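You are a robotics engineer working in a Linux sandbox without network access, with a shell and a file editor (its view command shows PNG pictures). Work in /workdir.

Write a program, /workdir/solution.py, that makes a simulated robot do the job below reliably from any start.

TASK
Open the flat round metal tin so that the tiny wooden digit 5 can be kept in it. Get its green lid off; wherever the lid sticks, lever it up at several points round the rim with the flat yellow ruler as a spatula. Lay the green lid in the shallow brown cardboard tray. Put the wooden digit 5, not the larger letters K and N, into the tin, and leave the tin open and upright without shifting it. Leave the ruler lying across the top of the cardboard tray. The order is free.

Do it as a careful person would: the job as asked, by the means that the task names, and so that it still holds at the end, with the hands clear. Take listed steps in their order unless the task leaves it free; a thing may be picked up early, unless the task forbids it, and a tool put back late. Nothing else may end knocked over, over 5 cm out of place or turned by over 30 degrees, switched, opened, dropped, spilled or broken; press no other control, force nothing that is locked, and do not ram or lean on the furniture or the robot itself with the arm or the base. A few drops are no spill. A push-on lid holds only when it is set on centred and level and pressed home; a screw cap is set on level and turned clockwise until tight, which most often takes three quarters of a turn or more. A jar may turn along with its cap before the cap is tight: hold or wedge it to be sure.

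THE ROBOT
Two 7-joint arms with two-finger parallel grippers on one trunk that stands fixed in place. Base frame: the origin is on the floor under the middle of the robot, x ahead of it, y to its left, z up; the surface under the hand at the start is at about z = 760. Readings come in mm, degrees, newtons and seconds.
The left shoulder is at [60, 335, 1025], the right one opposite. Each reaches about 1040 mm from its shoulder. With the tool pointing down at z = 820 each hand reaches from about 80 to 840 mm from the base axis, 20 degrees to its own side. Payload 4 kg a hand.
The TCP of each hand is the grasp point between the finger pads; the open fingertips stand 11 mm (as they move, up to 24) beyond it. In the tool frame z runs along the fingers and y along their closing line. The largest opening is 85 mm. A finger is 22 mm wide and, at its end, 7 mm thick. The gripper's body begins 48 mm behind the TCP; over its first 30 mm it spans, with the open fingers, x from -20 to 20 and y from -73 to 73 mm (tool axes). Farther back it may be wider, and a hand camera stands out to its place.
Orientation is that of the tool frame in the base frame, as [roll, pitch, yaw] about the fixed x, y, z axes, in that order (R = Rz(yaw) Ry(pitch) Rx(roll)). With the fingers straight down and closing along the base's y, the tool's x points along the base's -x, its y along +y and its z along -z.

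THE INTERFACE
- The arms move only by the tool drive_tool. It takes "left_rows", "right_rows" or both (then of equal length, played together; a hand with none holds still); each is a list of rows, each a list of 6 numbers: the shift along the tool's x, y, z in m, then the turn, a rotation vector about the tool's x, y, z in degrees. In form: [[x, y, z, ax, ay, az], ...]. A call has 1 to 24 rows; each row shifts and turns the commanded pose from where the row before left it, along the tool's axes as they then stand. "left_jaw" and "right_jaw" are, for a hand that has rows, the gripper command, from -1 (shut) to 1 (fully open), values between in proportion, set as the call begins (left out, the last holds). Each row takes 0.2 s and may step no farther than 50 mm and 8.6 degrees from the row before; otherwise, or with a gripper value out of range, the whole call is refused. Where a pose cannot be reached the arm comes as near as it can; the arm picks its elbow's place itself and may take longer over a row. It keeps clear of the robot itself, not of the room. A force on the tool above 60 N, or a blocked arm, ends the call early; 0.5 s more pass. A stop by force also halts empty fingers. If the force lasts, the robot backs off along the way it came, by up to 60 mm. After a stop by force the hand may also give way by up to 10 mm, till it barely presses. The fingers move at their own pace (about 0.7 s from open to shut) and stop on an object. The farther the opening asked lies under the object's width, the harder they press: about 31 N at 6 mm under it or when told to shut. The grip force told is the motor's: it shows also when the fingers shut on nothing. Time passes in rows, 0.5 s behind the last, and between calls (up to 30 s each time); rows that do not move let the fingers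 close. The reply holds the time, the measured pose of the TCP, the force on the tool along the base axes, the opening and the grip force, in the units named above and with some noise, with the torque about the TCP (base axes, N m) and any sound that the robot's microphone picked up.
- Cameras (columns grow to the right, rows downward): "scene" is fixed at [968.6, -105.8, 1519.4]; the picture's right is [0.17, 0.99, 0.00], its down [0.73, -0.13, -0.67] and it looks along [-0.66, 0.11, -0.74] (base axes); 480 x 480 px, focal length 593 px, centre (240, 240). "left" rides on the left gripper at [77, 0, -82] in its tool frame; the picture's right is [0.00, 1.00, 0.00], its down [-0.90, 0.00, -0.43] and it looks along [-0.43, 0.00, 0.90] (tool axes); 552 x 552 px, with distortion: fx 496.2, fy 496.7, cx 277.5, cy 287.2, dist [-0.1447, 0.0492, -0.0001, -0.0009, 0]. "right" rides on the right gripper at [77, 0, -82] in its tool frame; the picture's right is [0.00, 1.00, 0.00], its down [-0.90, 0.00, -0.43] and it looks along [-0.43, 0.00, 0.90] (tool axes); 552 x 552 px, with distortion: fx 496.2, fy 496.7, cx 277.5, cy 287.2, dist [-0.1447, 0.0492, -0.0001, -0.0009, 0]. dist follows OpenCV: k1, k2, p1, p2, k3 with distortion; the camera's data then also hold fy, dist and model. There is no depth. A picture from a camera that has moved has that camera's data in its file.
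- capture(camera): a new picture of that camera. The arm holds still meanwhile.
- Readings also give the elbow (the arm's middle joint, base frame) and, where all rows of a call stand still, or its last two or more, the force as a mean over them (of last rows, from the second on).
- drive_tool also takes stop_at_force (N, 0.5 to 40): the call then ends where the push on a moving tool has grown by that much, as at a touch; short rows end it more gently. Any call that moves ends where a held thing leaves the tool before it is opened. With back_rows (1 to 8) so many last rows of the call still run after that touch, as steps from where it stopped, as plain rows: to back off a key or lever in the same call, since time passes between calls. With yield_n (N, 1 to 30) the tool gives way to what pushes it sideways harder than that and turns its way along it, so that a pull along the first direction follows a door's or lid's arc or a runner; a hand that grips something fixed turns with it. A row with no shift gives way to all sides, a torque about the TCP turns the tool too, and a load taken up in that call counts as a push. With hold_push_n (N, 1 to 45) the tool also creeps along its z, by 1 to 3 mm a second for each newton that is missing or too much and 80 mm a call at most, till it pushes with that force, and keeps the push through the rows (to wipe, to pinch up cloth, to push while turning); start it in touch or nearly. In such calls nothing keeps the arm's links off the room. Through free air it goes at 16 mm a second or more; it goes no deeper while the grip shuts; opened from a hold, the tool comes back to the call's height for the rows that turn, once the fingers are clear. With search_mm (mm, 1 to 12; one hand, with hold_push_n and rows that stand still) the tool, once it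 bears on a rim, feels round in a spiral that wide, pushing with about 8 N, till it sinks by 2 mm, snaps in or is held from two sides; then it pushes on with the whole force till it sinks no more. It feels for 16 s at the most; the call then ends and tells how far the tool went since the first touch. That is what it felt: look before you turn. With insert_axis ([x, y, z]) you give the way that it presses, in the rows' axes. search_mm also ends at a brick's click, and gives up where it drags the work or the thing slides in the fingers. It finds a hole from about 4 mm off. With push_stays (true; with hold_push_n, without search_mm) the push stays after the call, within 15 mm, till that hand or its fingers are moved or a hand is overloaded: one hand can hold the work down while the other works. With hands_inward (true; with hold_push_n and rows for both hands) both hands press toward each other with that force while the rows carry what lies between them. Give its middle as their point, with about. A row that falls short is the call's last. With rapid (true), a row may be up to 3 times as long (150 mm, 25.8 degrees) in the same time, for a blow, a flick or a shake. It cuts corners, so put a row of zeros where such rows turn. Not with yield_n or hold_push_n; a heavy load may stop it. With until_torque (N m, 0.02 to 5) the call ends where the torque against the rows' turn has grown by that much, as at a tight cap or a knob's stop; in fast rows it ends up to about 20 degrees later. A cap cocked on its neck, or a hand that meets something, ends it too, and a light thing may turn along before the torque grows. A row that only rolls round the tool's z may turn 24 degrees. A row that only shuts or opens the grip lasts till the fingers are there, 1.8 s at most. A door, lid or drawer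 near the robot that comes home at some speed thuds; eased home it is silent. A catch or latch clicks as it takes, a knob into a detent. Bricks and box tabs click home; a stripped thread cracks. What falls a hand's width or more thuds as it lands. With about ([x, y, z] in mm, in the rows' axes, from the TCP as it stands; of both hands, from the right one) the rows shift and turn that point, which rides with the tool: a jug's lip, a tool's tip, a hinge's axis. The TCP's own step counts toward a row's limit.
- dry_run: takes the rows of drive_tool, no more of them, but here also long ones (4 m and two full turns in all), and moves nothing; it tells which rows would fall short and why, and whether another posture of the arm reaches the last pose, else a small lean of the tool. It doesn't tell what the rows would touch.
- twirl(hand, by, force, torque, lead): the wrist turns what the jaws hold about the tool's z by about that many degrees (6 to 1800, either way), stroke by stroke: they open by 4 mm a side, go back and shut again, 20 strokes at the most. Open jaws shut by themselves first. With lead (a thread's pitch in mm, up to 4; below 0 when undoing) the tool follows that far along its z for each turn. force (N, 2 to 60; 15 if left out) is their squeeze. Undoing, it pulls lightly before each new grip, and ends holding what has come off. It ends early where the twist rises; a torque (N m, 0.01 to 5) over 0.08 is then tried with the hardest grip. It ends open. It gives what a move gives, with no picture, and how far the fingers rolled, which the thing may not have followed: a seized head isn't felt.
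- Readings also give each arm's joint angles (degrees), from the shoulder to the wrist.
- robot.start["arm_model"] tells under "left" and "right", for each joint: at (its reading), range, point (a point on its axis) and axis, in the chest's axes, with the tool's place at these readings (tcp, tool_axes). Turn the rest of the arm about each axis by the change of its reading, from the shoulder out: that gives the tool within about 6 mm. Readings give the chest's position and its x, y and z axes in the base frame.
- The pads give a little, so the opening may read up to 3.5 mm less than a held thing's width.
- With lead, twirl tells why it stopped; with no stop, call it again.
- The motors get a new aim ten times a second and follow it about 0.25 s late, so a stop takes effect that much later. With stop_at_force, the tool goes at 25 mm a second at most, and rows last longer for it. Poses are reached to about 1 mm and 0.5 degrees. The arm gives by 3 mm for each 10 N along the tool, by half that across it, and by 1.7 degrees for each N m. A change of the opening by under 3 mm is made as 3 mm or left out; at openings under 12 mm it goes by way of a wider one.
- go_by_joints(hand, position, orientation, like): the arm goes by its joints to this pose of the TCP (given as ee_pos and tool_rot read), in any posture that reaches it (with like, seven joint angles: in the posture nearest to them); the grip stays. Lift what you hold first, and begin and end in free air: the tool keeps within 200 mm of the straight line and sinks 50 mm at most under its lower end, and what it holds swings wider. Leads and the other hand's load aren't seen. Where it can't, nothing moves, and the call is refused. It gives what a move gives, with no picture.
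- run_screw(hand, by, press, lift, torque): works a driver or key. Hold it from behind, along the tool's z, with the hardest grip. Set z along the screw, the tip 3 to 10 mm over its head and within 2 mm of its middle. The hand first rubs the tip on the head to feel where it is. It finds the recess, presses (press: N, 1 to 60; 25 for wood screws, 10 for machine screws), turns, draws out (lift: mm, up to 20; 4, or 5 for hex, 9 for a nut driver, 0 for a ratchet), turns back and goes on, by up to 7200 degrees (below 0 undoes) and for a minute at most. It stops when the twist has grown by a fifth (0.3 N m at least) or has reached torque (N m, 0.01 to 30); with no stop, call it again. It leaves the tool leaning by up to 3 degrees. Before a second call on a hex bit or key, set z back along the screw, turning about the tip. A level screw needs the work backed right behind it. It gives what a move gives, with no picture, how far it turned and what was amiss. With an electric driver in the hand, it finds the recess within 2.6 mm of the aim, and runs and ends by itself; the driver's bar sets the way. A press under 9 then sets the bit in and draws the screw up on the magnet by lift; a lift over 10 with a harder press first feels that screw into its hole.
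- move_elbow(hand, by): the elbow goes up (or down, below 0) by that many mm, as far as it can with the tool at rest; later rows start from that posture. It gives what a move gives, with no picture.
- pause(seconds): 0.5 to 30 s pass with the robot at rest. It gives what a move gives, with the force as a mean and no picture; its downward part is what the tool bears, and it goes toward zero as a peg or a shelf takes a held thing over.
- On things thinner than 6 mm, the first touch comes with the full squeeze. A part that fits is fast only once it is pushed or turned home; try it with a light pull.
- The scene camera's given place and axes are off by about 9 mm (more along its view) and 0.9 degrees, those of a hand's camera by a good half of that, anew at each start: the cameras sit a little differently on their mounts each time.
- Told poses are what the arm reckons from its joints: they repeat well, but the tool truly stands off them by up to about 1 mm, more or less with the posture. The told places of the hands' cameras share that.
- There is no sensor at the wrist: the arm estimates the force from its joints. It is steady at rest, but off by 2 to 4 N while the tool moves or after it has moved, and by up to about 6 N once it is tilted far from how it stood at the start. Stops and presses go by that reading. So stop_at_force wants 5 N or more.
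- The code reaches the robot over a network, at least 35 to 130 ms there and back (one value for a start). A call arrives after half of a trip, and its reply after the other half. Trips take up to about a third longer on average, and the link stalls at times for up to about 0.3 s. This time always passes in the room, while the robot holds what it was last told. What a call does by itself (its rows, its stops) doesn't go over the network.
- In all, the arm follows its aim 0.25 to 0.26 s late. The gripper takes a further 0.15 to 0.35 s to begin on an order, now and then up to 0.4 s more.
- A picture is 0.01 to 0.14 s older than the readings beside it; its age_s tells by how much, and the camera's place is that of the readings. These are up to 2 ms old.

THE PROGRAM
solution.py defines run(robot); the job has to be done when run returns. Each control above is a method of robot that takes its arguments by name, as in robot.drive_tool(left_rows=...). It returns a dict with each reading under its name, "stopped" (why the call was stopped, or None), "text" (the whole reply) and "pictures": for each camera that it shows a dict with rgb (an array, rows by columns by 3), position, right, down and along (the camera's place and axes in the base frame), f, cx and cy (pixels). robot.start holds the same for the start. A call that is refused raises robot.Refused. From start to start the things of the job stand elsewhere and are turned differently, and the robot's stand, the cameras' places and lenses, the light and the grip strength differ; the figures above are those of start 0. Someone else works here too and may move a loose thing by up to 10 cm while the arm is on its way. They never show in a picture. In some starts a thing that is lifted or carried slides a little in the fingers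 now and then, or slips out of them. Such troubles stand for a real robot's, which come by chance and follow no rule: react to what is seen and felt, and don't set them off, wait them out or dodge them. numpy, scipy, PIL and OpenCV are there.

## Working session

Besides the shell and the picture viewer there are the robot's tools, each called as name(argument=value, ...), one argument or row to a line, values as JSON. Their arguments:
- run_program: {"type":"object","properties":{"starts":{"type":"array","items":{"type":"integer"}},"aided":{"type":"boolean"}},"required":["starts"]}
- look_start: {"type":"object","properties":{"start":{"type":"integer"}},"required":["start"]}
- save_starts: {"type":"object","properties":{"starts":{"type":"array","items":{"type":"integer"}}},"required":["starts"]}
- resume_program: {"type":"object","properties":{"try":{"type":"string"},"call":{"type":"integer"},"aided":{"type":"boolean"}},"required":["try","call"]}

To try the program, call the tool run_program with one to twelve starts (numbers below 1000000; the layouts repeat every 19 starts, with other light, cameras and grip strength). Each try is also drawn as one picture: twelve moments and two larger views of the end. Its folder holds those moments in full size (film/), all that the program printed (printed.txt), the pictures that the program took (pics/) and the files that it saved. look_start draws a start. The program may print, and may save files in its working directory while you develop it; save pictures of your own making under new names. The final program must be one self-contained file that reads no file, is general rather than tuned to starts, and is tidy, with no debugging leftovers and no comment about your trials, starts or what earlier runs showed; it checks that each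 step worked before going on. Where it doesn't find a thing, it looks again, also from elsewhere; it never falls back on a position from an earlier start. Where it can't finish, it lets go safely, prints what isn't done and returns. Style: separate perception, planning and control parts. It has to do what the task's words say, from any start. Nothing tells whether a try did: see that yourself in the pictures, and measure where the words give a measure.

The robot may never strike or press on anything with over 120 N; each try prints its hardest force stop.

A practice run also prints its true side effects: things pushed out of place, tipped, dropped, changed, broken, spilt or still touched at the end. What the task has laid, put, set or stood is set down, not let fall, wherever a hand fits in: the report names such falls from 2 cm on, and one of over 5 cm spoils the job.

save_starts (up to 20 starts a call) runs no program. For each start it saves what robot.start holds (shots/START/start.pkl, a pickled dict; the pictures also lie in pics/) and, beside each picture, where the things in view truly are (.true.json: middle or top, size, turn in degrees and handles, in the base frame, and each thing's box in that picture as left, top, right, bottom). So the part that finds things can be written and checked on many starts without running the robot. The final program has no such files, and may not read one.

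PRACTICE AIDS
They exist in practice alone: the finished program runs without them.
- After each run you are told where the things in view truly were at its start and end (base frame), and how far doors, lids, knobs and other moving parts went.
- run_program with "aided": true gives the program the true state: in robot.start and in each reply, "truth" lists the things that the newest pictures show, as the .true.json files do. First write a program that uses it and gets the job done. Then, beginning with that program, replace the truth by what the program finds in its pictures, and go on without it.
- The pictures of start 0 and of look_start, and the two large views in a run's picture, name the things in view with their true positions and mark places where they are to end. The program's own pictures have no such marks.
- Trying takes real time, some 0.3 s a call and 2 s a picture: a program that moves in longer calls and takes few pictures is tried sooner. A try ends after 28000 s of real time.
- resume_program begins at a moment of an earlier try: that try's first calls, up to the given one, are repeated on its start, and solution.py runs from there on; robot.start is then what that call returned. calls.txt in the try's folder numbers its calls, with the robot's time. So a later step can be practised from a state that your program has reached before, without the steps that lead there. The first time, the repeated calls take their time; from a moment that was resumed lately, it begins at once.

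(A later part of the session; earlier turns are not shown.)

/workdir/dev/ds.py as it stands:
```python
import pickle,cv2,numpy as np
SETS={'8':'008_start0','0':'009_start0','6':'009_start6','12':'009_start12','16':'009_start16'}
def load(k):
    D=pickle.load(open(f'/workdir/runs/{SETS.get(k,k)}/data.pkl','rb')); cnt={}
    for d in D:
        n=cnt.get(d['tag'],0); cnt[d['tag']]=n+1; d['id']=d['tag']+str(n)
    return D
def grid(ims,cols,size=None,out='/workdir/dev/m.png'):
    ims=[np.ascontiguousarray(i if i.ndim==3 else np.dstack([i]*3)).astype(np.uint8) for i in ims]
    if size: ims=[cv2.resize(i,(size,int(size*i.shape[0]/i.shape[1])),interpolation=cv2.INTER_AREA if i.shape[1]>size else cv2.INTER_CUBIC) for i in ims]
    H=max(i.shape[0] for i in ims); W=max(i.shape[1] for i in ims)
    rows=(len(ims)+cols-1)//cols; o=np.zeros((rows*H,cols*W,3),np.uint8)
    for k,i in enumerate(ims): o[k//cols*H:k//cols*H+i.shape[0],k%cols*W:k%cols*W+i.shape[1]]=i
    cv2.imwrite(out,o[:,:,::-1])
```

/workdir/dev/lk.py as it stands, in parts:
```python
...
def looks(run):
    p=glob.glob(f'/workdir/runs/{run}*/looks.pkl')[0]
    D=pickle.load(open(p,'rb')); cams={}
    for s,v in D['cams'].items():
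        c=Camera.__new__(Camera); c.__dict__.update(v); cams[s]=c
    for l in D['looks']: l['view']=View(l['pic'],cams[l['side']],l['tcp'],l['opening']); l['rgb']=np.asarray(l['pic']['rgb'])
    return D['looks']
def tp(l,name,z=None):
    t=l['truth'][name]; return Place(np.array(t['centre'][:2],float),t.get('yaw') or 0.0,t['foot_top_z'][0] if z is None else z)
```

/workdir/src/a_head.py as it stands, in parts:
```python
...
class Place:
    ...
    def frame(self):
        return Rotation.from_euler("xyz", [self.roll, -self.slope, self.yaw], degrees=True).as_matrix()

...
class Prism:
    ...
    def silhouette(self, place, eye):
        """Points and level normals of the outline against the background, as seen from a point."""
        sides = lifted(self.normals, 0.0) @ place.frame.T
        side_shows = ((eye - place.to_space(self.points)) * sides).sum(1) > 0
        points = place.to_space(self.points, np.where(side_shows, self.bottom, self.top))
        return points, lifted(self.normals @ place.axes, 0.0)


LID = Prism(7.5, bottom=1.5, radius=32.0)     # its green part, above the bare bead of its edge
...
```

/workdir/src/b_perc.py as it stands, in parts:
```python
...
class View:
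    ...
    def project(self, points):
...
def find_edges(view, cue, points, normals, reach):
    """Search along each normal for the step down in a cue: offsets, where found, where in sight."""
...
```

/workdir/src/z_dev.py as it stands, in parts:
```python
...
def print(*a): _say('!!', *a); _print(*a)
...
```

```bash
cd /workdir && cat src/b_perc.py; cat dev/lay.py dev/lk.py dev/build.py
```

```text
# ======================================================================================
# Perception
# ======================================================================================

WORK_MIDDLE, WORK_HALF = np.array([440.0, 20.0]), (340.0, 560.0)     # the part of the table in reach


def ramp(values, low, high):
    return np.clip((values - low) / (high - low), 0.0, 1.0).astype(np.float32)


def picture_axes(picture):
    return np.array([picture[key] for key in ("right", "down", "along")], float)


class Camera:
    """A hand camera: what has been learnt about its mount and its colours."""

    def __init__(self, picture, tcp, tool):
        self.tool_to_camera = picture_axes(picture) @ tool
        self.offset = tool.T @ (np.array(picture["position"], float) - tcp)
        self.correction = np.zeros(6)    # shift and turn of the true camera, in its told axes
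        self.table_tint = 0.38


class View:
    """One picture of a hand camera, with the geometry and the colour cues to measure in it."""

    def __init__(self, picture, camera, tcp, opening):
        self.camera, self.tcp, self.opening = camera, tcp, opening
        self.tool = picture_axes(picture).T @ camera.tool_to_camera
        self.rgb = cv2.GaussianBlur(np.asarray(picture["rgb"], np.float32), (0, 0), 0.7)
        self.focal = np.array([picture["f"], picture.get("fy", picture["f"])], float)
        self.centre = np.array([picture["cx"], picture["cy"]], float)
        self.dist = np.array(picture.get("dist", np.zeros(5)), float)

    def from_hand(self):
        """The same picture as if the hand stood upright at the origin, to measure what it holds."""
        view = copy.copy(self)
        view.tcp, view.tool = np.zeros(3), tool_axes(0.0)
        return view

    def frame(self, correction=None):
        """The camera's true place and axes."""
        correction = self.camera.correction if correction is None else correction
        axes = self.camera.tool_to_camera @ self.tool.T
        return self.tcp + self.tool @ self.camera.offset + correction[:3] @ axes, turn(correction[3:]) @ axes

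    def project(self, points):
        origin, axes = self.frame()
        local = (points - origin) @ axes.T
        ray = local[..., :2] / np.maximum(local[..., 2:], 1e-3)
        x, y = ray[..., 0], ray[..., 1]
        k1, k2, p1, p2, k3 = self.dist
        r2 = np.minimum(x * x + y * y, 1.2)
        gain = 1 + r2 * (k1 + r2 * (k2 + r2 * k3))
        bent = np.stack([x * (gain + 2 * p1 * y) + p2 * (r2 + 2 * x * x),
                         y * (gain + 2 * p2 * x) + p1 * (r2 + 2 * y * y)], -1)
        far = np.abs(ray).max(-1, keepdims=True) > 2.0
        return np.clip(np.where(far, ray, bent) * self.focal + self.centre, -5e3, 5e3)

    def sample(self, cue, points):
        """A cue at a 2-D array of points (0 where it cannot be read), and where it can be read."""
        pixels = self.project(points).astype(np.float32)
        values = cv2.remap(getattr(self, cue), pixels, None, cv2.INTER_LINEAR)
        seen = (cv2.remap(self.clear, pixels, None, cv2.INTER_NEAREST) > 0) & np.isfinite(values)
        return np.where(seen, values, 0.0).astype(np.float32), seen

    @cached_property
    def clear(self):
        """The pixels that the hand's own fingers do not cover."""
        mask = np.zeros(self.rgb.shape[:2], np.uint8)
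        mask[2:-2, 2:-2] = 1
        slack = 1.0 if self.camera.correction.any() else 6.0
        inner, tip = self.opening / 2 - slack, fingertip(self.opening)
        blocks = [(11 + slack, inner, inner + 10 + 2 * slack, tip - 38, tip + slack),
                  (16 + slack, inner + 4, inner + 30 + 2 * slack, -48, tip - 32 + slack)]
        for side in (-1, 1):
            for half, y0, y1, z0, z1 in blocks:
                corners = np.array([[x, side * y, z] for x in (-half, half) for y in (y0, y1) for z in (z0, z1)])
                pixels = self.project(self.tcp + corners @ self.tool.T)
                cv2.fillConvexPoly(mask, cv2.convexHull(pixels.astype(np.int32)), 0)
        return mask

    @cached_property
    def yellowness(self):
        """Hue from red to yellow, less the table's; much the same in shadow and in sheen."""
        red, green, blue = np.moveaxis(self.rgb, -1, 0)
        tint = self.camera.table_tint
        return (green - blue + 8 * tint) / (np.maximum(red - blue, 0) + 8) - tint

    @cached_property
    def greenness(self):
        red, green = self.rgb[..., 0], self.rgb[..., 1]
        return (green - red) / (green + red + 20)

    @cached_property
    def saturation(self):
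        red, blue = self.rgb[..., 0], self.rgb[..., 2]
        return (red - blue) / (red + 10)

    @cached_property
    def unlike_table(self):
        """How much yellower a pixel is than table of its paleness; unknown in white glare."""
        glare = (self.rgb[..., 0] > 248) & (self.rgb[..., 2] > 200)
        paleness = np.where(self.rgb[..., 0] > 60, 0.55 - self.saturation, 0.0)
        return np.where(glare, np.nan, self.yellowness + 0.2 * paleness)

    # The cues below run from 0 off a thing to 1 on it.

    @cached_property
    def green(self):
        bright = ramp(self.rgb[..., 1], 70.0, 150.0)
        return ramp(self.greenness - 0.04 * bright, 0.0, 0.03) * ramp(self.rgb[..., 1] - self.rgb[..., 2], 0.0, 6.0)

    @cached_property
    def not_red(self):
        return ramp(self.greenness, -0.10, 0.06)

    @cached_property
    def metal(self):
        pale = ramp(self.greenness, -0.17, -0.10) * ramp(-self.saturation, -0.55, -0.42)
        grey = np.maximum(ramp(self.greenness, -0.035, -0.015), self.white)
        return pale * np.maximum(ramp(self.yellowness, -0.04, 0.04), grey) * (1 - self.green)

    @cached_property
    def white(self):
        return ramp(self.rgb[..., 1], 246.0, 253.0)

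    @cached_property
    def yellow(self):
        vivid = ramp(self.yellowness + 0.5 * (self.saturation - 0.55), 0.15, 0.3)
        return np.maximum(vivid * ramp(-self.greenness, -0.03, -0.005), self.white)

    @cached_property
    def yellow_share(self):
        """The share of a pixel that is yellow, which puts an edge at the same place in any light."""
        red, green, blue = np.moveaxis(self.rgb, -1, 0)
        excess = np.maximum(green - blue - self.camera.table_tint * (red - blue), 30 * self.white)
        return excess / np.maximum(cv2.dilate(excess, np.ones((15, 15))), 5.0)

    @cached_property
    def tan(self):
        """Cardboard, wood and all else that is less red than the table."""
        return ramp(self.unlike_table, 0.03, 0.09)

    @cached_property
    def wood(self):
        return ramp(self.unlike_table, 0.0, 0.35)

    @cached_property
    def tinted(self):
        """Wood against bare metal."""
        return ramp(self.saturation, 0.1, 0.6)

    @cached_property
    def not_table(self):
        return np.maximum(ramp(self.unlike_table, 0.05, 0.11), ramp(self.greenness, -0.05, -0.02))


def learn_table_tint(views):
    """The table's hue: the most common one in a camera's first wide views."""
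    tints = []
    for view in views:
        red, green, blue = view.rgb[(view.clear > 0) & (view.rgb[..., 0] < 250)].T
        coloured = red - blue > 25
        tints.append((green - blue)[coloured] / (red - blue)[coloured])
    tints = np.concatenate(tints)
    return float(np.median(tints[tints < 0.5]))


def grid_of(half, step):
    xs, ys = (np.arange(-int(extent / step), int(extent / step) + 1) * step for extent in half)
    return np.stack(np.meshgrid(xs, ys, indexing="ij"), -1)


def evidence(views, cue, points):
    """How the views vote on a cue at some points: from -1 (off) to 1 (on), 0 where none can tell."""
    votes, voters = 0.0, 0
    for view in views:
        values, seen = view.sample(cue, points)
        votes, voters = votes + (2 * values - 1) * seen, voters + seen
    return (votes / np.maximum(voters, 1)).astype(np.float32)


def search(views, cue, prism, z, step, count=1, border=(4.0, 14.0)):
    """The places where a shape is most nearly filled by a cue and surrounded by none, best first."""
    grid = WORK_MIDDLE + grid_of(WORK_HALF, step)
    votes = evidence(views, cue, lifted(grid, z + prism.top))
    window = grid_of([np.linalg.norm(prism.points, axis=1).max() + border[1]] * 2, step)
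    yaws = [0] if prism.radius else range(0, 180, 3)
    scores = []
    for yaw in yaws:
        gap = prism.gap(Place(np.zeros(2), yaw), window)
        inside, around = gap < 0, (gap > border[0]) & (gap < border[1])
        kernel = (inside / inside.sum() - around / around.sum()) / 2
        scores.append(cv2.filter2D(votes, -1, kernel, borderType=cv2.BORDER_CONSTANT))
    best, turns, places = np.max(scores, 0), np.argmax(scores, 0), []
    while len(places) < count and best.max() > 0.4:
        peak = np.unravel_index(best.argmax(), best.shape)
        places.append(Place(grid[peak], float(yaws[turns[peak]]), z))
        best[np.linalg.norm(grid - grid[peak], axis=-1) < 20] = 0
    return places


def find_edges(view, cue, points, normals, reach):
    """Search along each normal for the step down in a cue: offsets, where found, where in sight."""
    half, window = 24, 7
    steps = np.arange(-half - window, half + window + 1) * reach / half
    values, seen = view.sample(cue, points[:, None] + steps[:, None] * normals[:, None])
    sums = np.cumsum(np.pad(values, ((0, 0), (1, 0))), 1)
    means = (sums[:, window:] - sums[:, :-window]) / window
    drop = means[:, :-window - 1] - means[:, window + 1:]
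    rows, best = np.arange(len(points)), drop[:, 1:-1].argmax(1) + 1
    before, peak, after = drop[rows, best - 1], drop[rows, best], drop[rows, best + 1]
    fine = np.clip((after - before) / np.maximum(2 * (2 * peak - before - after), 1e-6), -1, 1)
    in_sight = seen.all(1)
    return (best + fine - half) * reach / half, in_sight & (peak > 0.35), in_sight


@dataclass(frozen=True)
class Fit:
    place: Place
    agreeing: np.ndarray     # for each point of the outline: its edge was seen where it should be
    in_sight: np.ndarray
    witnesses: int           # the number of views that bear out a fair part of the outline

    def holds(self, share, of_outline):
        """Enough of the outline was in sight, and enough of that showed the edge."""
        return self.in_sight.mean() >= of_outline and self.agreeing.sum() >= share * self.in_sight.sum()


def fit_outline(views, cue, prism, guess, reaches, tolerance, damping=()):
    """Slide and turn an outline onto the edges of a cue, searching over ever shorter reaches.
    Its height, slope and roll are fitted too, as far as a damping is given for each in turn."""
    place = guess
    stiffness = np.diag([0.05, 0.05, 1e9 if prism.radius else 0.05, *(*damping, 1e9, 1e9, 1e9)[:3]])
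    for reach in reaches:
        measured = []
        for view in views:
            eye = view.frame()[0]
            points, normals = prism.silhouette(place, eye)
            across = lifted(normals[:, :2], ((points - eye) * normals).sum(1) / (eye[2] - points[:, 2]))
            moments = np.radians(np.cross(points - lifted(place.xy, place.z), across))
            effects = np.column_stack([across[:, :2], moments[:, 2], across[:, 2],
                                       -moments[:, :2] @ place.axes[1], moments @ place.frame[:, 0]])
            measured.append((effects, *find_edges(view, cue, points, normals, reach)))
        effects, offsets, found, in_sight = map(np.array, zip(*measured))
        step = np.zeros(6)
        for scale in reach / np.array([1, 1, 2, 2, 4, 4, 6, 6]):
            weighted = effects[found].T / (1 + ((offsets - effects @ step)[found] / scale) ** 2) ** 2
            step = np.linalg.solve(weighted @ effects[found] + stiffness, weighted @ offsets[found])
        step[3 + len(damping):] = 0.0
        place = Place(place.xy + step[:2], *([place.yaw, place.z, place.slope, place.roll] + step[2:]))
    agreeing = found & (np.abs(offsets - effects @ step) < tolerance)
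    return Fit(place, agreeing.any(0), in_sight.any(0), int((agreeing.mean(1) > 0.25).sum()))


def calibrate(views, lid):
    """Correct a camera's mount so that its views of the closed tin agree; the lid's place, or None."""
    camera = views[0].camera
    before = camera.correction

    def misfits(unknown):
        errors = []
        for view, rays, heights in sightings:
            origin, axes = view.frame(unknown[:6])
            rays = rays @ axes
            xy = origin[:2] + rays[:, :2] * ((heights - origin[2]) / rays[:, 2])[:, None]
            errors.append(np.linalg.norm(xy - unknown[6:8], axis=1) - LID.radius - unknown[8])
        return errors

    def residuals(unknown):
        return np.concatenate(misfits(unknown) + [unknown[:3] / 20, unknown[3:6] / 2, unknown[8:]])

    for _ in range(3):
        sightings = []
        for view in views:
            fit = fit_outline([view], "not_red", LID, lid, (20, 12, 6, 5), 3.0)
            if fit.holds(0.5, 0.6):
                origin, axes = view.frame()
                points, normals = LID.silhouette(fit.place, origin)
                offsets, found, _ = find_edges(view, "not_red", points, normals, 4.0)
                edge = (points + offsets[:, None] * normals)[found]
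                sightings.append((view, (edge - origin) @ axes.T, edge[:, 2]))
        if len(sightings) < len(views) - 1:
            break
        solution = least_squares(residuals, np.r_[camera.correction, lid.xy, 0], loss="soft_l1", f_scale=0.3).x
        camera.correction, lid = solution[:6], replace(lid, xy=solution[6:8])
        #DEV
        calibrate.info = (solution.round(2), [round(float(np.median(np.abs(e))), 2) for e in misfits(solution)])
        #END
    else:
        if max(np.median(np.abs(errors)) for errors in misfits(solution)) < 0.9:
            return lid
    camera.correction = before
    return None


def find_lid(views):
    """The green lid, taken to sit on the tin, or None."""
    for guess in search(views, "green", LID, LID_SEAT_Z, 3.0, count=2):
        for view in views:
            fit = fit_outline([view], "not_red", LID, guess, (14, 8, 5, 5), 3.0)
            if fit.holds(0.6, 0.5):
                return fit.place
    return None


def find_loose_lid(views):
    """The lid at any height and lean, from views from at least two sides, or None."""
    for guess in search(views, "green", LID, TABLE_Z + 8.0, 3.0, count=2):
        fit = fit_outline(views, "not_red", LID, guess, (14, 10, 6, 4, 3, 3), 1.5, damping=(0.02, 0.02, 0.02))
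        if fit.holds(0.6, 0.5) and fit.witnesses >= 2:
            return fit.place
    return None


def track_lid(view, guess):
    """The lid from a close view of a part of it near where it should be, or None."""
    fit = fit_outline([view], "not_red", LID, guess, (8, 4, 2.5, 2.5), 1.6)
    return fit.place if fit.holds(0.65, 0.25) else None


def find_open_tin(views, guess=None):
    """The bare metal of the open tin, near a guess or anywhere, or None."""
    for start in [guess] if guess else search(views, "metal", TIN, TABLE_Z, 3.0, count=3):
        fit = fit_outline(views, "metal", TIN, start, (10, 6, 4, 4), 1.5)
        inside = evidence(views, "metal", lifted(fit.place.xy + grid_of((19, 19), 2.0), TABLE_Z + TIN_HEIGHT))
        if fit.holds(0.55, 0.4) and inside.sum() > 0.2 * np.abs(inside).sum():
            return fit.place
    return None


def find_tray(views):
    for guess in search(views, "tan", TRAY, TABLE_Z, 4.0, count=2, border=(8.0, 24.0)):
        fit = fit_outline(views, "tan", TRAY, guess, (20, 12, 8, 8), 4.0)
        if fit.holds(0.6, 0.6):
            return fit.place
    return None


def find_ruler(views):
    """The ruler, taken to lie flat on the table, with at least one of its ends in sight, or None."""
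    for guess in search(views, "yellow", RULER, TABLE_Z, 3.0, count=2):
        fit = fit_outline(views, "yellow", RULER, guess, (14, 10, 6, 6), 3.0)
        if fit.holds(0.65, 0.3) and fit.agreeing[RULER.ends].sum() >= 8:
            return fit.place
    return None


def find_loose_ruler(views):
    """The ruler at any height and lean, from views from at least two sides, or None."""
    for guess in search(views, "yellow", RULER, TABLE_Z + 12.0, 3.0, count=2):
        for roll in (0.0, 30.0, -30.0):
            fit = fit_outline(views, "yellow", RULER, replace(guess, roll=roll), (24, 16, 10, 6, 4, 3), 1.5,
                              damping=(0.02, 0.02, 0.02))
            if fit.holds(0.75, 0.5) and fit.witnesses >= 2 and fit.agreeing[RULER.ends].sum() >= 8:
                return fit_outline(views, "yellow_share", RULER, fit.place, (3, 3), 1.5, (0.02, 0.02, 0.02)).place
    return None


def track_ruler(view, guess):
    """The ruler near a guess, or None; with neither end in sight it is not moved along itself."""
    fit = fit_outline([view], "yellow", RULER, guess, (8, 5, 3), 1.5)
    ends_agree = 2 * fit.agreeing[RULER.ends].sum() >= fit.in_sight[RULER.ends].sum() - 4
    return fit.place if fit.holds(0.7, 0.06) and ends_agree else None


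def track_held_ruler(view, guess):
    """How the ruler lies in the hand that holds it by an end, were that hand upright at the origin, or None."""
    views = [view.from_hand()]
    rough = fit_outline(views, "yellow", RULER, guess, (10, 6, 3, 2), 0.8, damping=(0.02, 0.05))
    if not rough.holds(0.6, 0.1) or rough.agreeing[RULER.ends].sum() < 7:
        return None
    return fit_outline(views, "yellow_share", RULER, rough.place, (2.5, 2.0), 0.8, damping=(0.02, 0.05)).place


def glyph_five(local):
    """The digit's face in its own axes; the bar and the stem are of lighter wood than the bowl."""
    x, y = local[..., 0], local[..., 1]
    bar = (x > -7) & (y < 9.2) & (((x < 6.3) & (y > 5.5)) | ((x < -3.3) & (y > -2.0)))
    radius = np.hypot(x, y + 2.5)
    bowl = (radius > 2.6) & (radius < 6.9) & ~((x < 0) & (y > -3.4) & (y < -2.0))
    return np.maximum(bar, 0.6 * bowl).astype(np.float32)


def match_digit(view, cue, guess, reach, step):
    """The best match of the digit, either face up, within a reach of a guess: (score, place)."""
    grid, window = guess.xy + grid_of([reach + 15] * 2, step), grid_of((15, 15), step)
    values, seen = view.sample(cue, lifted(grid, guess.z + DIGIT_HEIGHT))
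    if seen.mean() < 0.5:
        return 0.0, guess
    values = cv2.GaussianBlur(np.where(seen, values, np.median(values[seen])), (0, 0), 0.6 / step)
    values += np.random.default_rng(0).normal(0, 0.02, values.shape).astype(np.float32)

    def match(yaw, face):
        template = glyph_five(Place(np.zeros(2), yaw).to_local(window) * [face, 1])
        scores = cv2.matchTemplate(values, cv2.GaussianBlur(template, (0, 0), 0.8 / step), cv2.TM_CCOEFF_NORMED)
        peak = np.array(np.unravel_index(scores.argmax(), scores.shape))
        return float(scores.max()), yaw, face, tuple(peak + len(window) // 2)

    _, rough, face, _ = max(match(yaw, face) for yaw in range(0, 360, 10) for face in (1, -1))
    score, yaw, _, peak = max(match(rough + extra, face) for extra in range(-6, 7, 2))
    return score, Place(grid[peak], float(yaw), guess.z)


def find_digit(views):
    """The digit 5 among the small wooden things in sight, or None."""
    matches = [match_digit(view, "wood", guess, 7.0, 0.6) for view in views
               for guess in search([view], "tan", DIGIT, TABLE_Z, 1.5, count=6, border=(5.0, 11.0))]
    score, place = max(matches, key=lambda match: match[0], default=(0.0, None))
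    #DEV
    find_digit.info = sorted([(round(s, 2), p.xy.round().tolist()) for s, p in matches], reverse=True)[:6]
    #END
    return place if score > 0.8 else None


def track_digit(view, guess):
    """The digit, exactly, from a close view of where it should be, or None."""
    score, place = match_digit(view, "wood", guess, 9.0, 0.4)
    return place if score > 0.72 else None


def digit_in_tin(view, tin):
    floor = Place(tin.xy, 0.0, TABLE_Z + TIN_FLOOR)
    score, place = match_digit(view, "tinted", floor, 14.0, 0.5)
    #DEV
    digit_in_tin.info = round(score, 2)
    #END
    return score > 0.65 and distance(place.xy, tin.xy) < TIN_RADIUS - 8


class Clutter:
    """A map of where the table top is not bare, leaving out the things of the job."""
    STEP = 3.0

    def __init__(self, views, things):
        grid = WORK_MIDDLE + grid_of(WORK_HALF, self.STEP)
        votes = cv2.blur(evidence(views, "not_table", lifted(grid, TABLE_Z)), (2, 2))
        near_rows = grid[:, 0, 0] < WORK_MIDDLE[0] - 60
        off_table = near_rows & ((votes > 0).sum(1) > (votes < 0).sum(1))
        self.origin, self.table_edge = grid[0, 0], grid[off_table, 0, 0].max(initial=grid[0, 0, 0])
        self.cells = (votes > 0.4) & (grid[..., 0] > self.table_edge + 10)
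        for prism, place in things:
            self.cells &= prism.gap(place, grid) > 6 + 0.7 * (prism.summit(place) - TABLE_Z)

    def share(self, xy):
        """The share of some points that lie on clutter."""
        index = np.clip(np.rint((xy - self.origin) / self.STEP).astype(int), 0, np.array(self.cells.shape) - 1)
        return float(self.cells[index[..., 0], index[..., 1]].mean())
import json,numpy as np
def layout(s):
    th={};al=[]
    for c in ['left','right','scene']:
        for t in json.load(open(f'/workdir/shots/{s}/pics/000_{c}.true.json'))['things']:
            if 'centre' in t and not any(a['name']==t['name'] and a['centre']==t['centre'] for a in al): al.append(t)
    return al
import sys,pickle; sys.path.insert(0,'/workdir/dev')
from ds import *
exec(''.join(open(f'/workdir/src/{n}.py').read() for n in('a_head','b_perc','c_plan')))
np.set_printoptions(precision=2,suppress=True,linewidth=170)
import glob
def looks(run):
    p=glob.glob(f'/workdir/runs/{run}*/looks.pkl')[0]
    D=pickle.load(open(p,'rb')); cams={}
    for s,v in D['cams'].items():
        c=Camera.__new__(Camera); c.__dict__.update(v); cams[s]=c
    for l in D['looks']: l['view']=View(l['pic'],cams[l['side']],l['tcp'],l['opening']); l['rgb']=np.asarray(l['pic']['rgb'])
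    return D['looks']
def tp(l,name,z=None):
    t=l['truth'][name]; return Place(np.array(t['centre'][:2],float),t.get('yaw') or 0.0,t['foot_top_z'][0] if z is None else z)
import re,sys
s=''.join(open(f'/workdir/src/{n}.py').read() for n in('a_head','b_perc','c_plan','d_ctrl','e_job'))
if 'final' in sys.argv: s=re.sub(r'(?ms)^ *#DEV\n.*?^ *#END\n','',s)
else: s+=open('/workdir/src/z_dev.py').read()
for a in sys.argv[1:]:
    if a.endswith('.py'): s+=open(a).read()
compile(s,'solution.py','exec'); open('/workdir/solution.py','w').write(s); print('built',len(s.split('\n')),'lines')
```

run_program(
  starts=[21,22],
  aided=true,
)

```text
start 21: the program ran to its end; ended at 411 s after 257 calls; force stops 0; side effects: none; picture: runs/013_start21/film.png
truly, at the start (base frame, mm): tin lid middle [470.0, 50.0, 775.0], turned 90.0 degrees; carton lid top [423.0, -192.0, 764.0], turned -56.0 degrees; wooden digit five middle [514.0, 208.0, 761.0], turned 119.0 degrees; needle tin middle [470.0, 50.0, 768.0], turned 90.0 degrees; ruler middle [355.0, 211.0, 761.0], turned -70.0 degrees; box lid middle [423.0, -192.0, 772.0], turned -56.0 degrees; wooden letter n middle [580.0, -245.0, 761.0], turned 65.0 degrees; napkin holder middle [615.0, 375.0, 797.0], turned 93.0 degrees; plain panel middle [598.0, -147.0, 761.0], turned 85.0 degrees; wooden letter k middle [600.0, -280.0, 761.0], turned 110.0 degrees; slotted base middle [570.0, 140.0, 763.0], turned 94.0 degrees; napkin holder middle [692.0, 373.0, 797.0], turned 89.0 degrees; engraved panel middle [608.0, -23.0, 761.0], turned 96.0 degrees; napkin holder middle [628.0, 500.0, 797.0], turned 86.0 degrees; varnish bottle middle [807.0, 270.0, 820.0], turned 152.0 degrees
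truly, at the end (base frame, mm): tin lid middle [410.0, -170.0, 769.0], turned -167.0 degrees; carton lid top [423.0, -192.0, 764.0], turned -56.0 degrees; wooden digit five middle [469.0, 49.0, 765.0], turned 120.0 degrees; needle tin middle [470.0, 50.0, 768.0], turned 90.0 degrees; ruler middle [423.0, -192.0, 786.0], turned 34.0 degrees; box lid middle [423.0, -192.0, 772.0], turned -56.0 degrees; napkin holder middle [615.0, 375.0, 797.0], turned 93.0 degrees; wooden letter k middle [600.0, -280.0, 761.0], turned 110.0 degrees; wooden letter n middle [580.0, -245.0, 761.0], turned 65.0 degrees; slotted base middle [570.0, 140.0, 763.0], turned 94.0 degrees; plain panel middle [598.0, -147.0, 761.0], turned 85.0 degrees
Trouble: the load has left the fingers
Trouble: the lid is not in the tray
Trouble: the lid is not in the tray
Trouble: the lid is not in the tray
Trouble: the lid is not in the tray
Trouble: the load has left the fingers
The job is done.
t 411 calls 257 pics 63

start 22: the program ran to its end; ended at 382 s after 243 calls; force stops 0; side effects: none; picture: runs/013_start22/film.png
truly, at the start (base frame, mm): tin lid middle [520.0, 50.0, 775.0], turned 90.0 degrees; carton lid top [456.0, -112.0, 764.0], turned -28.0 degrees; wooden digit five middle [394.0, 209.0, 761.0], turned 99.0 degrees; needle tin middle [520.0, 50.0, 768.0], turned 90.0 degrees; ruler middle [427.0, 145.0, 761.0], turned 174.0 degrees; box lid middle [456.0, -112.0, 772.0], turned -28.0 degrees; napkin holder middle [665.0, 375.0, 797.0], turned 93.0 degrees; napkin holder middle [742.0, 373.0, 797.0], turned 89.0 degrees; napkin holder middle [678.0, 500.0, 797.0], turned 86.0 degrees; slotted base middle [620.0, 140.0, 763.0], turned 94.0 degrees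; napkin holder middle [785.0, 479.0, 798.0], turned 84.0 degrees; varnish bottle middle [857.0, 270.0, 820.0], turned 152.0 degrees; plain panel middle [648.0, -147.0, 761.0], turned 85.0 degrees; bottle cap middle [850.0, 359.0, 768.0], turned 90.0 degrees; wooden letter n middle [630.0, -245.0, 761.0], turned 65.0 degrees; engraved panel middle [658.0, -23.0, 761.0], turned 96.0 degrees
truly, at the end (base frame, mm): tin lid middle [435.0, -100.0, 769.0], turned 95.0 degrees; carton lid top [456.0, -113.0, 764.0], turned -28.0 degrees; wooden digit five middle [519.0, 50.0, 765.0], turned 100.0 degrees; needle tin middle [520.0, 50.0, 768.0], turned 90.0 degrees; ruler middle [465.0, -141.0, 786.0], turned -118.0 degrees; box lid middle [456.0, -113.0, 772.0], turned -28.0 degrees; napkin holder middle [665.0, 375.0, 797.0], turned 93.0 degrees; wooden letter k middle [650.0, -280.0, 761.0], turned 110.0 degrees; napkin holder middle [742.0, 373.0, 797.0], turned 89.0 degrees; wooden letter n middle [630.0, -245.0, 761.0], turned 65.0 degrees; slotted base middle [620.0, 140.0, 763.0], turned 94.0 degrees; plain panel middle [648.0, -147.0, 761.0], turned 85.0 degrees
Trouble: the load has left the fingers
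Trouble: the load has left the fingers
Trouble: the load has left the fingers
Trouble: the load has left the fingers
The job is done.
t 382 calls 243 pics 57
```

```bash
cd /workdir && grep -vE '^ *[0-9]+ t=' runs/013_start21/log.txt | cut -c1-260
```

```text
  2 look #0
  4 look #1
  7 look #2
  9 look #3
    find_lid P(469.1,52.1,yaw 0.0,z 771.0)   tin lid=[470.0, 50.0],90.0,t0,z[771.0, 780.0]
 11 look #4
 13 look #5
 15 look #6
 17 look #7
 19 look #8
 21 look #9
    calibrate P(469.9,50.7,yaw 0.0,z 771.0)  (array([  3.3,   4.1,   4.4,  -0.5,   0.2,   0.7, 469.9,  50.7,   0.2]), [0.13, 0.14, 0.13, 0.06, 0.15, 0.21]) 
 24 look #10
 26 look #11
 28 look #12
 30 look #13
 32 look #14
 34 look #15
    calibrate P(470.0,50.3,yaw 0.0,z 771.0)  (array([ -2.3,  -0.1,  -2.2,   0.2,  -0.2,  -0.1, 470. ,  50.3,  -0.1]), [0.17, 0.16, 0.1, 0.1, 0.21, 0.37]) 
    find_tray P(423.3,-191.1,yaw 124.6,z 760.0)   box lid=[423.0, -192.0],-56.0,t0,z[760.0, 785.0]
    find_ruler P(354.8,211.3,yaw 110.1,z 760.0)   ruler=[355.0, 211.0],-70.0,t0,z[760.0, 763.0]
    find_digit P(513.8,208.4,yaw 118.0,z 760.0) [1.6s] [(0.96, [514.0, 208.0]), (0.96, [514.0, 208.0]), (0.77, [590.0, -284.0]), (0.72, [587.0, -65.0]), (0.72, [576.0, 16.0]), (0.69, [637.0, -62.0])] wooden digit five=[514.0, 208.0],119.0,t0,z[760.0, 763.0]
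    plan_lever_points (85.0,150.0,215.0)   
    plan_lever_grip (G(l,[-111.    0.],turn 0,w 34.0,d 0.0),(85.0,150.0,215.0))   
 37 look #16
    track_ruler P(354.6,211.3,yaw 110.1,z 760.0)   ruler=[355.0, 211.0],-70.0,t0,z[760.0, 763.0]
 40 look #17
    track_ruler P(354.6,211.0,yaw 110.1,z 760.0)   ruler=[355.0, 211.0],-70.0,t0,z[760.0, 763.0]
 49 look #18
    track_lid P(470.2,49.9,yaw 0.0,z 771.0)   tin lid=[470.0, 50.0],90.0,t0,z[771.0, 780.0]
    track_held_ruler P(112.5,-0.5,yaw -0.3,z -23.2,sl 0.7,ro 0.0)   ruler=[489.0, 253.0],-95.0,t3,z[792.0, 814.0]
 52 look #19
    track_lid P(470.1,49.8,yaw 0.0,z 771.0)   tin lid=[470.0, 50.0],90.0,t0,z[771.0, 780.0]
    track_held_ruler P(112.3,-0.4,yaw -0.2,z -23.5,sl 0.3,ro 0.0)   ruler=[488.0, 244.0],-95.0,t7,z[765.0, 809.0]
 55 look #20 tin lid=[470.0, 50.0],90.0,t4,z[770.0, 784.0] needle tin=[470.0, 50.0],90.0,t0,z[760.0, 775.0] ruler=[487.0, 235.0],-95.0,t5,z[771.0, 802.0]
 61 look #21
    track_lid P(470.1,49.9,yaw 0.0,z 771.0)   tin lid=[470.0, 50.0],89.0,t0,z[771.0, 780.0]
    track_held_ruler P(112.7,-0.4,yaw -0.2,z -24.1,sl 0.1,ro 0.0)   ruler=[302.0, 147.0],-30.0,t8,z[764.0, 811.0]
 64 look #22 tin lid=[470.0, 50.0],90.0,t5,z[769.0, 786.0] needle tin=[470.0, 50.0],90.0,t0,z[760.0, 775.0] ruler=[311.0, 143.0],-30.0,t5,z[771.0, 802.0]
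 68 look #23
    track_lid P(469.7,50.0,yaw 0.0,z 771.0)   tin lid=[470.0, 50.0],89.0,t0,z[771.0, 780.0]
    track_held_ruler P(111.9,-0.4,yaw -0.1,z -33.2,sl -4.2,ro 0.0)   ruler=[311.0, -61.0],35.0,t3,z[767.0, 789.0]
 71 look #24 tin lid=[470.0, 50.0],90.0,t4,z[769.0, 785.0] needle tin=[470.0, 50.0],90.0,t0,z[760.0, 775.0] ruler=[318.0, -56.0],35.0,t5,z[771.0, 800.0]
    plan_put_down P(321.6,6.5,yaw 239.9,z 760.0)   
!! Trouble: the load has left the fingers
 80 look #25
    find_loose_ruler None   ruler=[320.0, 4.0],64.0,t0,z[760.0, 763.0]
 82 look #26
    find_loose_ruler P(319.4,2.7,yaw 64.1,z 760.0,sl 1.0,ro -0.8)   ruler=[320.0, 4.0],64.0,t0,z[760.0, 763.0]
    plan_lid_transfer (G(r,[0. 0.],turn 220,w 66.0,d -1.0),P(409.1,-170.5,yaw -365.4,z 764.0))   
 86 look #27
    track_lid P(469.6,50.1,yaw 0.0,z 771.0)   tin lid=[470.0, 50.0],90.0,t0,z[771.0, 780.0]
 89 look #28
    track_lid P(469.0,49.8,yaw -0.0,z 771.0)   tin lid=[470.0, 50.0],90.0,t0,z[771.0, 780.0]
 96 look #29
    find_open_tin P(470.0,50.5,yaw 0.0,z 760.0)   needle tin=[470.0, 50.0],90.0,t0,z[760.0, 775.0]
106 look #30
    find_tray P(423.2,-191.0,yaw 124.4,z 760.0)   box lid=[423.0, -192.0],-56.0,t0,z[760.0, 785.0]
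108 look #31
    find_loose_lid None   tin lid=[410.0, -171.0],85.0,t0,z[764.0, 773.0]
110 look #32
    find_loose_lid P(409.7,-170.3,yaw 0.0,z 765.8,sl 3.6,ro 0.4)   tin lid=[410.0, -171.0],85.0,t0,z[764.0, 773.0]
!! Trouble: the lid is not in the tray
    plan_lid_transfer (G(r,[0. 0.],turn 190,w 66.0,d -1.0),P(409.1,-170.3,yaw -335.6,z 764.0))   
113 look #33
    track_lid P(409.7,-170.4,yaw 0.0,z 765.8,sl 3.6,ro 0.4)   tin lid=[410.0, -171.0],85.0,t0,z[764.0, 773.0]
116 look #34
    track_lid P(409.4,-170.5,yaw 0.0,z 765.8,sl 3.6,ro 0.4)   tin lid=[410.0, -171.0],85.0,t0,z[764.0, 773.0]
130 look #35
    find_tray P(423.4,-191.2,yaw 124.4,z 760.0)   box lid=[423.0, -192.0],-56.0,t0,z[760.0, 785.0]
132 look #36
    find_loose_lid None   tin lid=[409.0, -171.0],109.0,t0,z[764.0, 773.0]
134 look #37
    find_loose_lid P(408.8,-170.3,yaw 0.0,z 765.7,sl 3.6,ro 0.4)   tin lid=[409.0, -171.0],109.0,t0,z[764.0, 773.0]
!! Trouble: the lid is not in the tray
    plan_lid_transfer (G(r,[0. 0.],turn 190,w 66.0,d -1.0),P(409.2,-170.6,yaw -335.6,z 764.0))   
137 look #38
    track_lid P(408.6,-170.5,yaw 0.0,z 765.7,sl 3.6,ro 0.4)   tin lid=[409.0, -171.0],109.0,t0,z[764.0, 773.0]
140 look #39
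    track_lid P(408.4,-170.7,yaw 0.0,z 765.7,sl 3.6,ro 0.4)   tin lid=[409.0, -171.0],109.0,t0,z[764.0, 773.0]
154 look #40
    find_tray P(423.8,-190.8,yaw 124.4,z 760.0)   box lid=[423.0, -192.0],-56.0,t0,z[760.0, 785.0]
156 look #41
    find_loose_lid None   tin lid=[410.0, -170.0],134.0,t0,z[764.0, 773.0]
158 look #42
    find_loose_lid P(410.2,-169.8,yaw 0.0,z 765.6,sl 3.6,ro 0.3)   tin lid=[410.0, -170.0],134.0,t0,z[764.0, 773.0]
!! Trouble: the lid is not in the tray
    plan_lid_transfer (G(r,[0. 0.],turn 190,w 66.0,d -1.0),P(409.6,-170.1,yaw -335.6,z 764.0))   
161 look #43
    track_lid P(410.2,-170.0,yaw 0.0,z 765.6,sl 3.6,ro 0.3)   tin lid=[410.0, -170.0],134.0,t0,z[764.0, 773.0]
164 look #44
    track_lid P(410.1,-170.2,yaw 0.0,z 765.6,sl 3.6,ro 0.3)   tin lid=[410.0, -170.0],134.0,t0,z[764.0, 773.0]
178 look #45
    find_tray P(423.6,-190.9,yaw 124.4,z 760.0)   box lid=[423.0, -192.0],-56.0,t0,z[760.0, 785.0]
180 look #46
    find_loose_lid None   tin lid=[409.0, -170.0],158.0,t0,z[764.0, 773.0]
182 look #47
    find_loose_lid P(409.6,-169.7,yaw -0.0,z 765.6,sl 4.0,ro -0.3)   tin lid=[409.0, -170.0],158.0,t0,z[764.0, 773.0]
!! Trouble: the lid is not in the tray
    plan_lid_transfer (G(r,[0. 0.],turn 180,w 66.0,d -1.0),P(409.5,-170.3,yaw -325.6,z 764.0))   
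185 look #48
    track_lid P(409.3,-169.8,yaw -0.0,z 765.6,sl 4.0,ro -0.3)   tin lid=[409.0, -170.0],158.0,t0,z[764.0, 773.0]
188 look #49
    track_lid P(409.1,-170.0,yaw 0.0,z 765.6,sl 4.0,ro -0.3)   tin lid=[409.0, -170.0],158.0,t0,z[764.0, 773.0]
202 look #50
    find_tray P(423.6,-190.8,yaw 124.4,z 760.0)   box lid=[423.0, -192.0],-56.0,t0,z[760.0, 785.0]
204 look #51
    find_loose_lid None   tin lid=[410.0, -170.0],-167.0,t0,z[764.0, 773.0]
206 look #52
    find_loose_lid P(410.2,-169.4,yaw 0.0,z 765.0,sl 3.1,ro -0.0)   tin lid=[410.0, -170.0],-167.0,t0,z[764.0, 773.0]
    plan_ruler_transfer (G(r,[0. 0.],turn 180,w 34.0,d 0.0),P(423.6,-190.8,yaw 394.4,z 785.0))   
209 look #53
    track_ruler P(320.4,4.4,yaw 64.3,z 760.0)   ruler=[320.0, 4.0],64.0,t0,z[760.0, 763.0]
212 look #54
    track_ruler P(320.1,4.6,yaw 64.3,z 760.0)   ruler=[320.0, 4.0],64.0,t0,z[760.0, 763.0]
!! Trouble: the load has left the fingers
226 look #55
    find_tray P(423.4,-191.0,yaw 124.4,z 760.0)   box lid=[423.0, -192.0],-56.0,t0,z[760.0, 785.0]
228 look #56
    find_loose_ruler None   ruler=[423.0, -192.0],34.0,t0,z[785.0, 788.0]
230 look #57
    find_loose_ruler P(423.1,-191.4,yaw 34.3,z 785.2,sl 0.1,ro -2.4)   ruler=[423.0, -192.0],34.0,t0,z[785.0, 788.0]
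232 look #58
    find_open_tin P(469.7,50.6,yaw 0.0,z 760.0)   needle tin=[470.0, 50.0],90.0,t0,z[760.0, 775.0]
    plan_digit_grip G(l,[0. 0.],turn 90,w 14.0,d 0.0)   
236 look #59
    track_digit P(514.2,208.0,yaw 120.0,z 760.0)   wooden digit five=[514.0, 208.0],119.0,t0,z[760.0, 763.0]
239 look #60
    track_digit P(514.2,208.4,yaw 120.0,z 760.0)   wooden digit five=[514.0, 208.0],119.0,t0,z[760.0, 763.0]
247 look #61
    find_open_tin P(470.1,50.3,yaw 0.0,z 760.0)   needle tin=[470.0, 50.0],90.0,t0,z[760.0, 775.0]
256 look #62
    find_open_tin P(470.0,50.2,yaw 0.0,z 760.0)   needle tin=[470.0, 50.0],90.0,t0,z[760.0, 775.0]
    digit_in_tin True  0.92 wooden digit five=[469.0, 49.0],120.0,t0,z[764.0, 767.0]
!! The job is done.
```

```bash
cd /workdir && grep -vE '^ *[0-9]+ t=' runs/013_start22/log.txt | cut -c1-260
```

```text
  2 look #0
  4 look #1
  7 look #2
  9 look #3
    find_lid P(516.5,53.9,yaw 0.0,z 771.0)   tin lid=[520.0, 50.0],90.0,t0,z[771.0, 780.0]
 11 look #4
 13 look #5
 15 look #6
 17 look #7
 19 look #8
 21 look #9
    calibrate P(519.9,49.9,yaw 0.0,z 771.0)  (array([ -3.7,   2.8,  14.5,  -0.5,  -1.1,   0.4, 519.9,  49.9,   0.1]), [0.15, 0.16, 0.13, 0.17, 0.25, 0.12]) 
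 24 look #10
 26 look #11
 28 look #12
 30 look #13
 32 look #14
 34 look #15
    calibrate P(520.3,49.9,yaw 0.0,z 771.0)  (array([ -3.2,   2.6,  -5.3,   0.3,  -0.1,  -0.2, 520.3,  50. ,   0.1]), [0.11, 0.06, 0.16, 0.07, 0.13, 0.3]) 
    find_tray P(455.9,-112.5,yaw 152.2,z 760.0)   box lid=[456.0, -112.0],-28.0,t0,z[760.0, 785.0]
    find_ruler P(427.0,144.9,yaw 173.9,z 760.0)   ruler=[427.0, 145.0],174.0,t0,z[760.0, 763.0]
    find_digit P(393.8,208.1,yaw 98.0,z 760.0) [1.8s] [(0.96, [394.0, 208.0]), (0.95, [394.0, 209.0]), (0.6, [509.0, 74.0]), (0.58, [660.0, -279.0]), (0.58, [385.0, -8.0]), (0.57, [689.0, -62.0])] wooden digit five=[394.0, 209.0],99.0,t0,z[760.0, 763.0]
    plan_lever_points (85.0,135.0,185.0)   
    plan_lever_grip (G(l,[-111.    0.],turn 0,w 34.0,d 0.0),(85.0,135.0,185.0))   
 37 look #16
    track_ruler P(427.4,144.9,yaw 173.9,z 760.0)   ruler=[427.0, 145.0],174.0,t0,z[760.0, 763.0]
 40 look #17
    track_ruler P(427.3,145.0,yaw 173.8,z 760.0)   ruler=[427.0, 145.0],174.0,t0,z[760.0, 763.0]
 49 look #18
    track_lid P(520.4,49.9,yaw 0.0,z 771.0)   tin lid=[520.0, 50.0],90.0,t0,z[771.0, 780.0]
    track_held_ruler P(111.7,-0.3,yaw -0.1,z -30.8,sl -3.1,ro 0.0)   ruler=[538.0, 252.0],85.0,t1,z[791.0, 798.0]
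 52 look #19
    track_lid P(520.5,49.8,yaw 0.0,z 771.0)   tin lid=[520.0, 50.0],90.0,t0,z[771.0, 780.0]
    track_held_ruler P(111.5,-0.3,yaw -0.1,z -31.0,sl -3.4,ro 0.0)   ruler=[537.0, 244.0],85.0,t8,z[764.0, 808.0]
 55 look #20 tin lid=[520.0, 50.0],90.0,t3,z[770.0, 784.0] needle tin=[520.0, 50.0],90.0,t0,z[760.0, 775.0] ruler=[537.0, 235.0],85.0,t5,z[771.0, 801.0]
!! Trouble: the load has left the fingers
 62 look #21
    find_loose_ruler None   ruler=[494.0, 252.0],98.0,t0,z[760.0, 763.0]
 64 look #22
    find_loose_ruler P(494.6,251.9,yaw 97.9,z 760.1,sl -0.1,ro -2.1)   ruler=[494.0, 252.0],98.0,t0,z[760.0, 763.0]
    plan_lever_points (85.0,135.0,185.0)   
    plan_lever_grip (G(l,[-111.    0.],turn 0,w 34.0,d 0.0),(135.0,185.0))   
 67 look #23
    track_ruler P(494.2,251.4,yaw 97.9,z 760.0)   ruler=[494.0, 252.0],98.0,t0,z[760.0, 763.0]
 70 look #24
    track_ruler P(494.0,251.4,yaw 98.0,z 760.0)   ruler=[494.0, 252.0],98.0,t0,z[760.0, 763.0]
!! Trouble: the load has left the fingers
 82 look #25
    find_loose_ruler None   ruler=[470.0, 248.0],102.0,t0,z[760.0, 763.0]
 84 look #26
    find_loose_ruler P(470.7,248.3,yaw 102.5,z 760.4,sl -0.2,ro -2.4)   ruler=[470.0, 248.0],102.0,t0,z[760.0, 763.0]
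    plan_lever_points (85.0,135.0,185.0)   
    plan_lever_grip (G(l,[-111.    0.],turn 0,w 34.0,d 0.0),(135.0,185.0))   
 87 look #27
    track_ruler P(470.2,248.5,yaw 102.6,z 760.0)   ruler=[470.0, 248.0],102.0,t0,z[760.0, 763.0]
 90 look #28
    track_ruler P(470.2,248.3,yaw 102.6,z 760.0)   ruler=[470.0, 248.0],102.0,t0,z[760.0, 763.0]
 98 look #29
    track_lid P(520.6,49.2,yaw 0.0,z 771.0)   tin lid=[520.0, 49.0],90.0,t0,z[771.0, 780.0]
    track_held_ruler P(112.1,-0.5,yaw -0.1,z -23.8,sl -0.0,ro 0.0)   ruler=[376.0, 194.0],135.0,t3,z[792.0, 813.0]
101 look #30
    track_lid P(520.5,49.3,yaw 0.0,z 771.0)   tin lid=[520.0, 49.0],90.0,t0,z[771.0, 780.0]
    track_held_ruler P(112.2,-0.5,yaw -0.2,z -23.5,sl 0.1,ro 0.0)   ruler=[383.0, 187.0],135.0,t8,z[764.0, 811.0]
104 look #31 tin lid=[520.0, 49.0],89.0,t4,z[769.0, 785.0] needle tin=[520.0, 50.0],90.0,t0,z[760.0, 775.0] ruler=[390.0, 181.0],135.0,t5,z[771.0, 799.0]
110 look #32
    track_lid P(519.2,50.0,yaw -0.0,z 771.0)   tin lid=[520.0, 49.0],89.0,t4,z[769.0, 785.0]
    track_held_ruler P(112.1,-0.4,yaw -0.1,z -23.6,sl 0.0,ro 0.0)   ruler=[327.0, 32.0],-175.0,t8,z[763.0, 812.0]
113 look #33 tin lid=[520.0, 50.0],89.0,t4,z[770.0, 785.0] needle tin=[520.0, 50.0],90.0,t0,z[760.0, 775.0] ruler=[334.0, 34.0],-175.0,t5,z[772.0, 804.0]
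    plan_put_down P(425.4,132.0,yaw 185.1,z 760.0)   
    plan_lid_transfer (G(r,[0. 0.],turn 240,w 66.0,d -1.0),P(433.8,-100.9,yaw -357.8,z 764.0))   
125 look #34
    track_lid P(519.7,49.4,yaw -0.0,z 771.0)   tin lid=[520.0, 50.0],89.0,t0,z[771.0, 780.0]
128 look #35
    track_lid P(519.4,49.4,yaw -0.0,z 771.0)   tin lid=[520.0, 50.0],89.0,t0,z[771.0, 780.0]
135 look #36
    find_open_tin P(519.2,49.7,yaw 0.0,z 760.0)   needle tin=[520.0, 50.0],90.0,t0,z[760.0, 775.0]
145 look #37
    find_tray P(456.7,-112.9,yaw 152.3,z 760.0)   box lid=[456.0, -112.0],-28.0,t0,z[760.0, 785.0]
147 look #38
    find_loose_lid None   tin lid=[435.0, -101.0],95.0,t0,z[764.0, 773.0]
149 look #39
    find_loose_lid P(434.9,-101.7,yaw 0.0,z 763.6,sl 2.0,ro 0.2)   tin lid=[435.0, -101.0],95.0,t0,z[764.0, 773.0]
    plan_ruler_transfer (G(r,[0. 0.],turn 0,w 34.0,d 0.0),P(465.0,-139.9,yaw 242.3,z 785.0))   
152 look #40
    track_ruler P(425.0,132.1,yaw 185.0,z 760.0)   ruler=[425.0, 132.0],-175.0,t0,z[760.0, 763.0]
155 look #41
    track_ruler P(425.0,132.0,yaw 185.1,z 760.0)   ruler=[425.0, 132.0],-175.0,t0,z[760.0, 763.0]
!! Trouble: the load has left the fingers
169 look #42
    find_loose_ruler None   ruler=[424.0, 132.0],-168.0,t0,z[760.0, 763.0]
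171 look #43
    find_loose_ruler P(424.8,131.8,yaw 11.5,z 759.5,sl -0.1,ro 1.3)   ruler=[424.0, 132.0],-168.0,t0,z[760.0, 763.0]
    plan_ruler_transfer (G(r,[0. 0.],turn 180,w 34.0,d 0.0),P(465.0,-139.9,yaw 422.3,z 785.0))   
174 look #44
    track_ruler P(423.8,131.9,yaw 11.4,z 760.0)   ruler=[424.0, 132.0],-168.0,t0,z[760.0, 763.0]
177 look #45
    track_ruler P(423.8,132.0,yaw 11.6,z 760.0)   ruler=[424.0, 132.0],-168.0,t0,z[760.0, 763.0]
!! Trouble: the load has left the fingers
190 look #46
    find_loose_ruler None   ruler=[444.0, -2.0],-115.0,t8,z[760.0, 806.0]
192 look #47
    find_loose_ruler P(443.7,-2.7,yaw 65.2,z 780.7,sl -8.1,ro -2.0)   ruler=[444.0, -2.0],-115.0,t8,z[760.0, 806.0]
    plan_ruler_transfer (G(r,[0. 0.],turn 180,w 34.0,d 6.0),P(465.0,-139.9,yaw 422.3,z 785.0))   
195 look #48
    track_ruler P(442.9,-2.4,yaw 65.1,z 780.7,sl -8.1,ro -2.0)   ruler=[444.0, -2.0],-115.0,t8,z[760.0, 806.0]
198 look #49
    track_ruler P(442.9,-2.4,yaw 65.1,z 780.7,sl -8.1,ro -2.0)   ruler=[444.0, -2.0],-115.0,t8,z[760.0, 806.0]
213 look #50
    find_tray P(456.6,-113.7,yaw 152.3,z 760.0)   box lid=[456.0, -113.0],-28.0,t0,z[760.0, 785.0]
215 look #51
    find_loose_ruler None   ruler=[465.0, -141.0],-118.0,t0,z[785.0, 788.0]
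217 look #52
    find_loose_ruler P(464.2,-142.5,yaw 62.0,z 784.5,sl -0.3,ro -2.1)   ruler=[465.0, -141.0],-118.0,t0,z[785.0, 788.0]
    plan_digit_grip G(l,[0. 0.],turn 90,w 14.0,d 0.0)   
221 look #53
    track_digit P(394.2,208.9,yaw 100.0,z 760.0)   wooden digit five=[394.0, 209.0],99.0,t0,z[760.0, 763.0]
224 look #54
    track_digit P(395.0,208.9,yaw 100.0,z 760.0)   wooden digit five=[394.0, 209.0],99.0,t0,z[760.0, 763.0]
232 look #55
    find_open_tin P(520.7,49.8,yaw 0.0,z 760.0)   needle tin=[520.0, 50.0],90.0,t0,z[760.0, 775.0]
242 look #56
    find_open_tin P(520.7,50.3,yaw 0.0,z 760.0)   needle tin=[520.0, 50.0],90.0,t0,z[760.0, 775.0]
    digit_in_tin True  0.89 wooden digit five=[519.0, 50.0],100.0,t0,z[764.0, 767.0]
!! The job is done.
```

```bash
cd /workdir && cat > dev/t1.py <<'E'
exec(open('/workdir/dev/lk.py').read())
L=looks('013_start21')
ims=[]
for i in (31,32):
    l=L[i]; v=l['view']; p=tp(l,'tin lid')
    pts,n=LID.silhouette(p,v.frame()[0]); px=v.project(pts); c=px.mean(0).astype(int)
    for im in (l['rgb'].copy(), np.dstack([(v.not_red*255).astype(np.uint8)]*3)):
        crop=cv2.resize(im[c[1]-80:c[1]+80,c[0]-80:c[0]+80],None,fx=3,fy=3,interpolation=cv2.INTER_CUBIC)
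        for q in px[::3]: cv2.circle(crop,tuple(np.round((q-(c-80)+0.5)*3-0.5).astype(int)),1,(255,0,255),-1)
        ims.append(crop)
    o,f,s=find_edges(v,'not_red',pts,n,4.0); print(np.round(o[::6],1))
grid(ims,2,480)
E
python3 dev/t1.py
```

```text
[ 1.   1.2  1.2  1.2  1.1  0.9  0.6  0.5  0.  -0.4 -0.7 -1.5 -2.  -2.3 -2.2 -1.8 -1.3 -0.7  0.1  0.7]
[-0.1  0.1  0.   0.3  0.3  0.1  0.1  0.2  0.  -0.  -0.  -0.2 -0.2 -0.4 -0.3 -0.1 -0.5 -0.5 -0.5  0.6]
```

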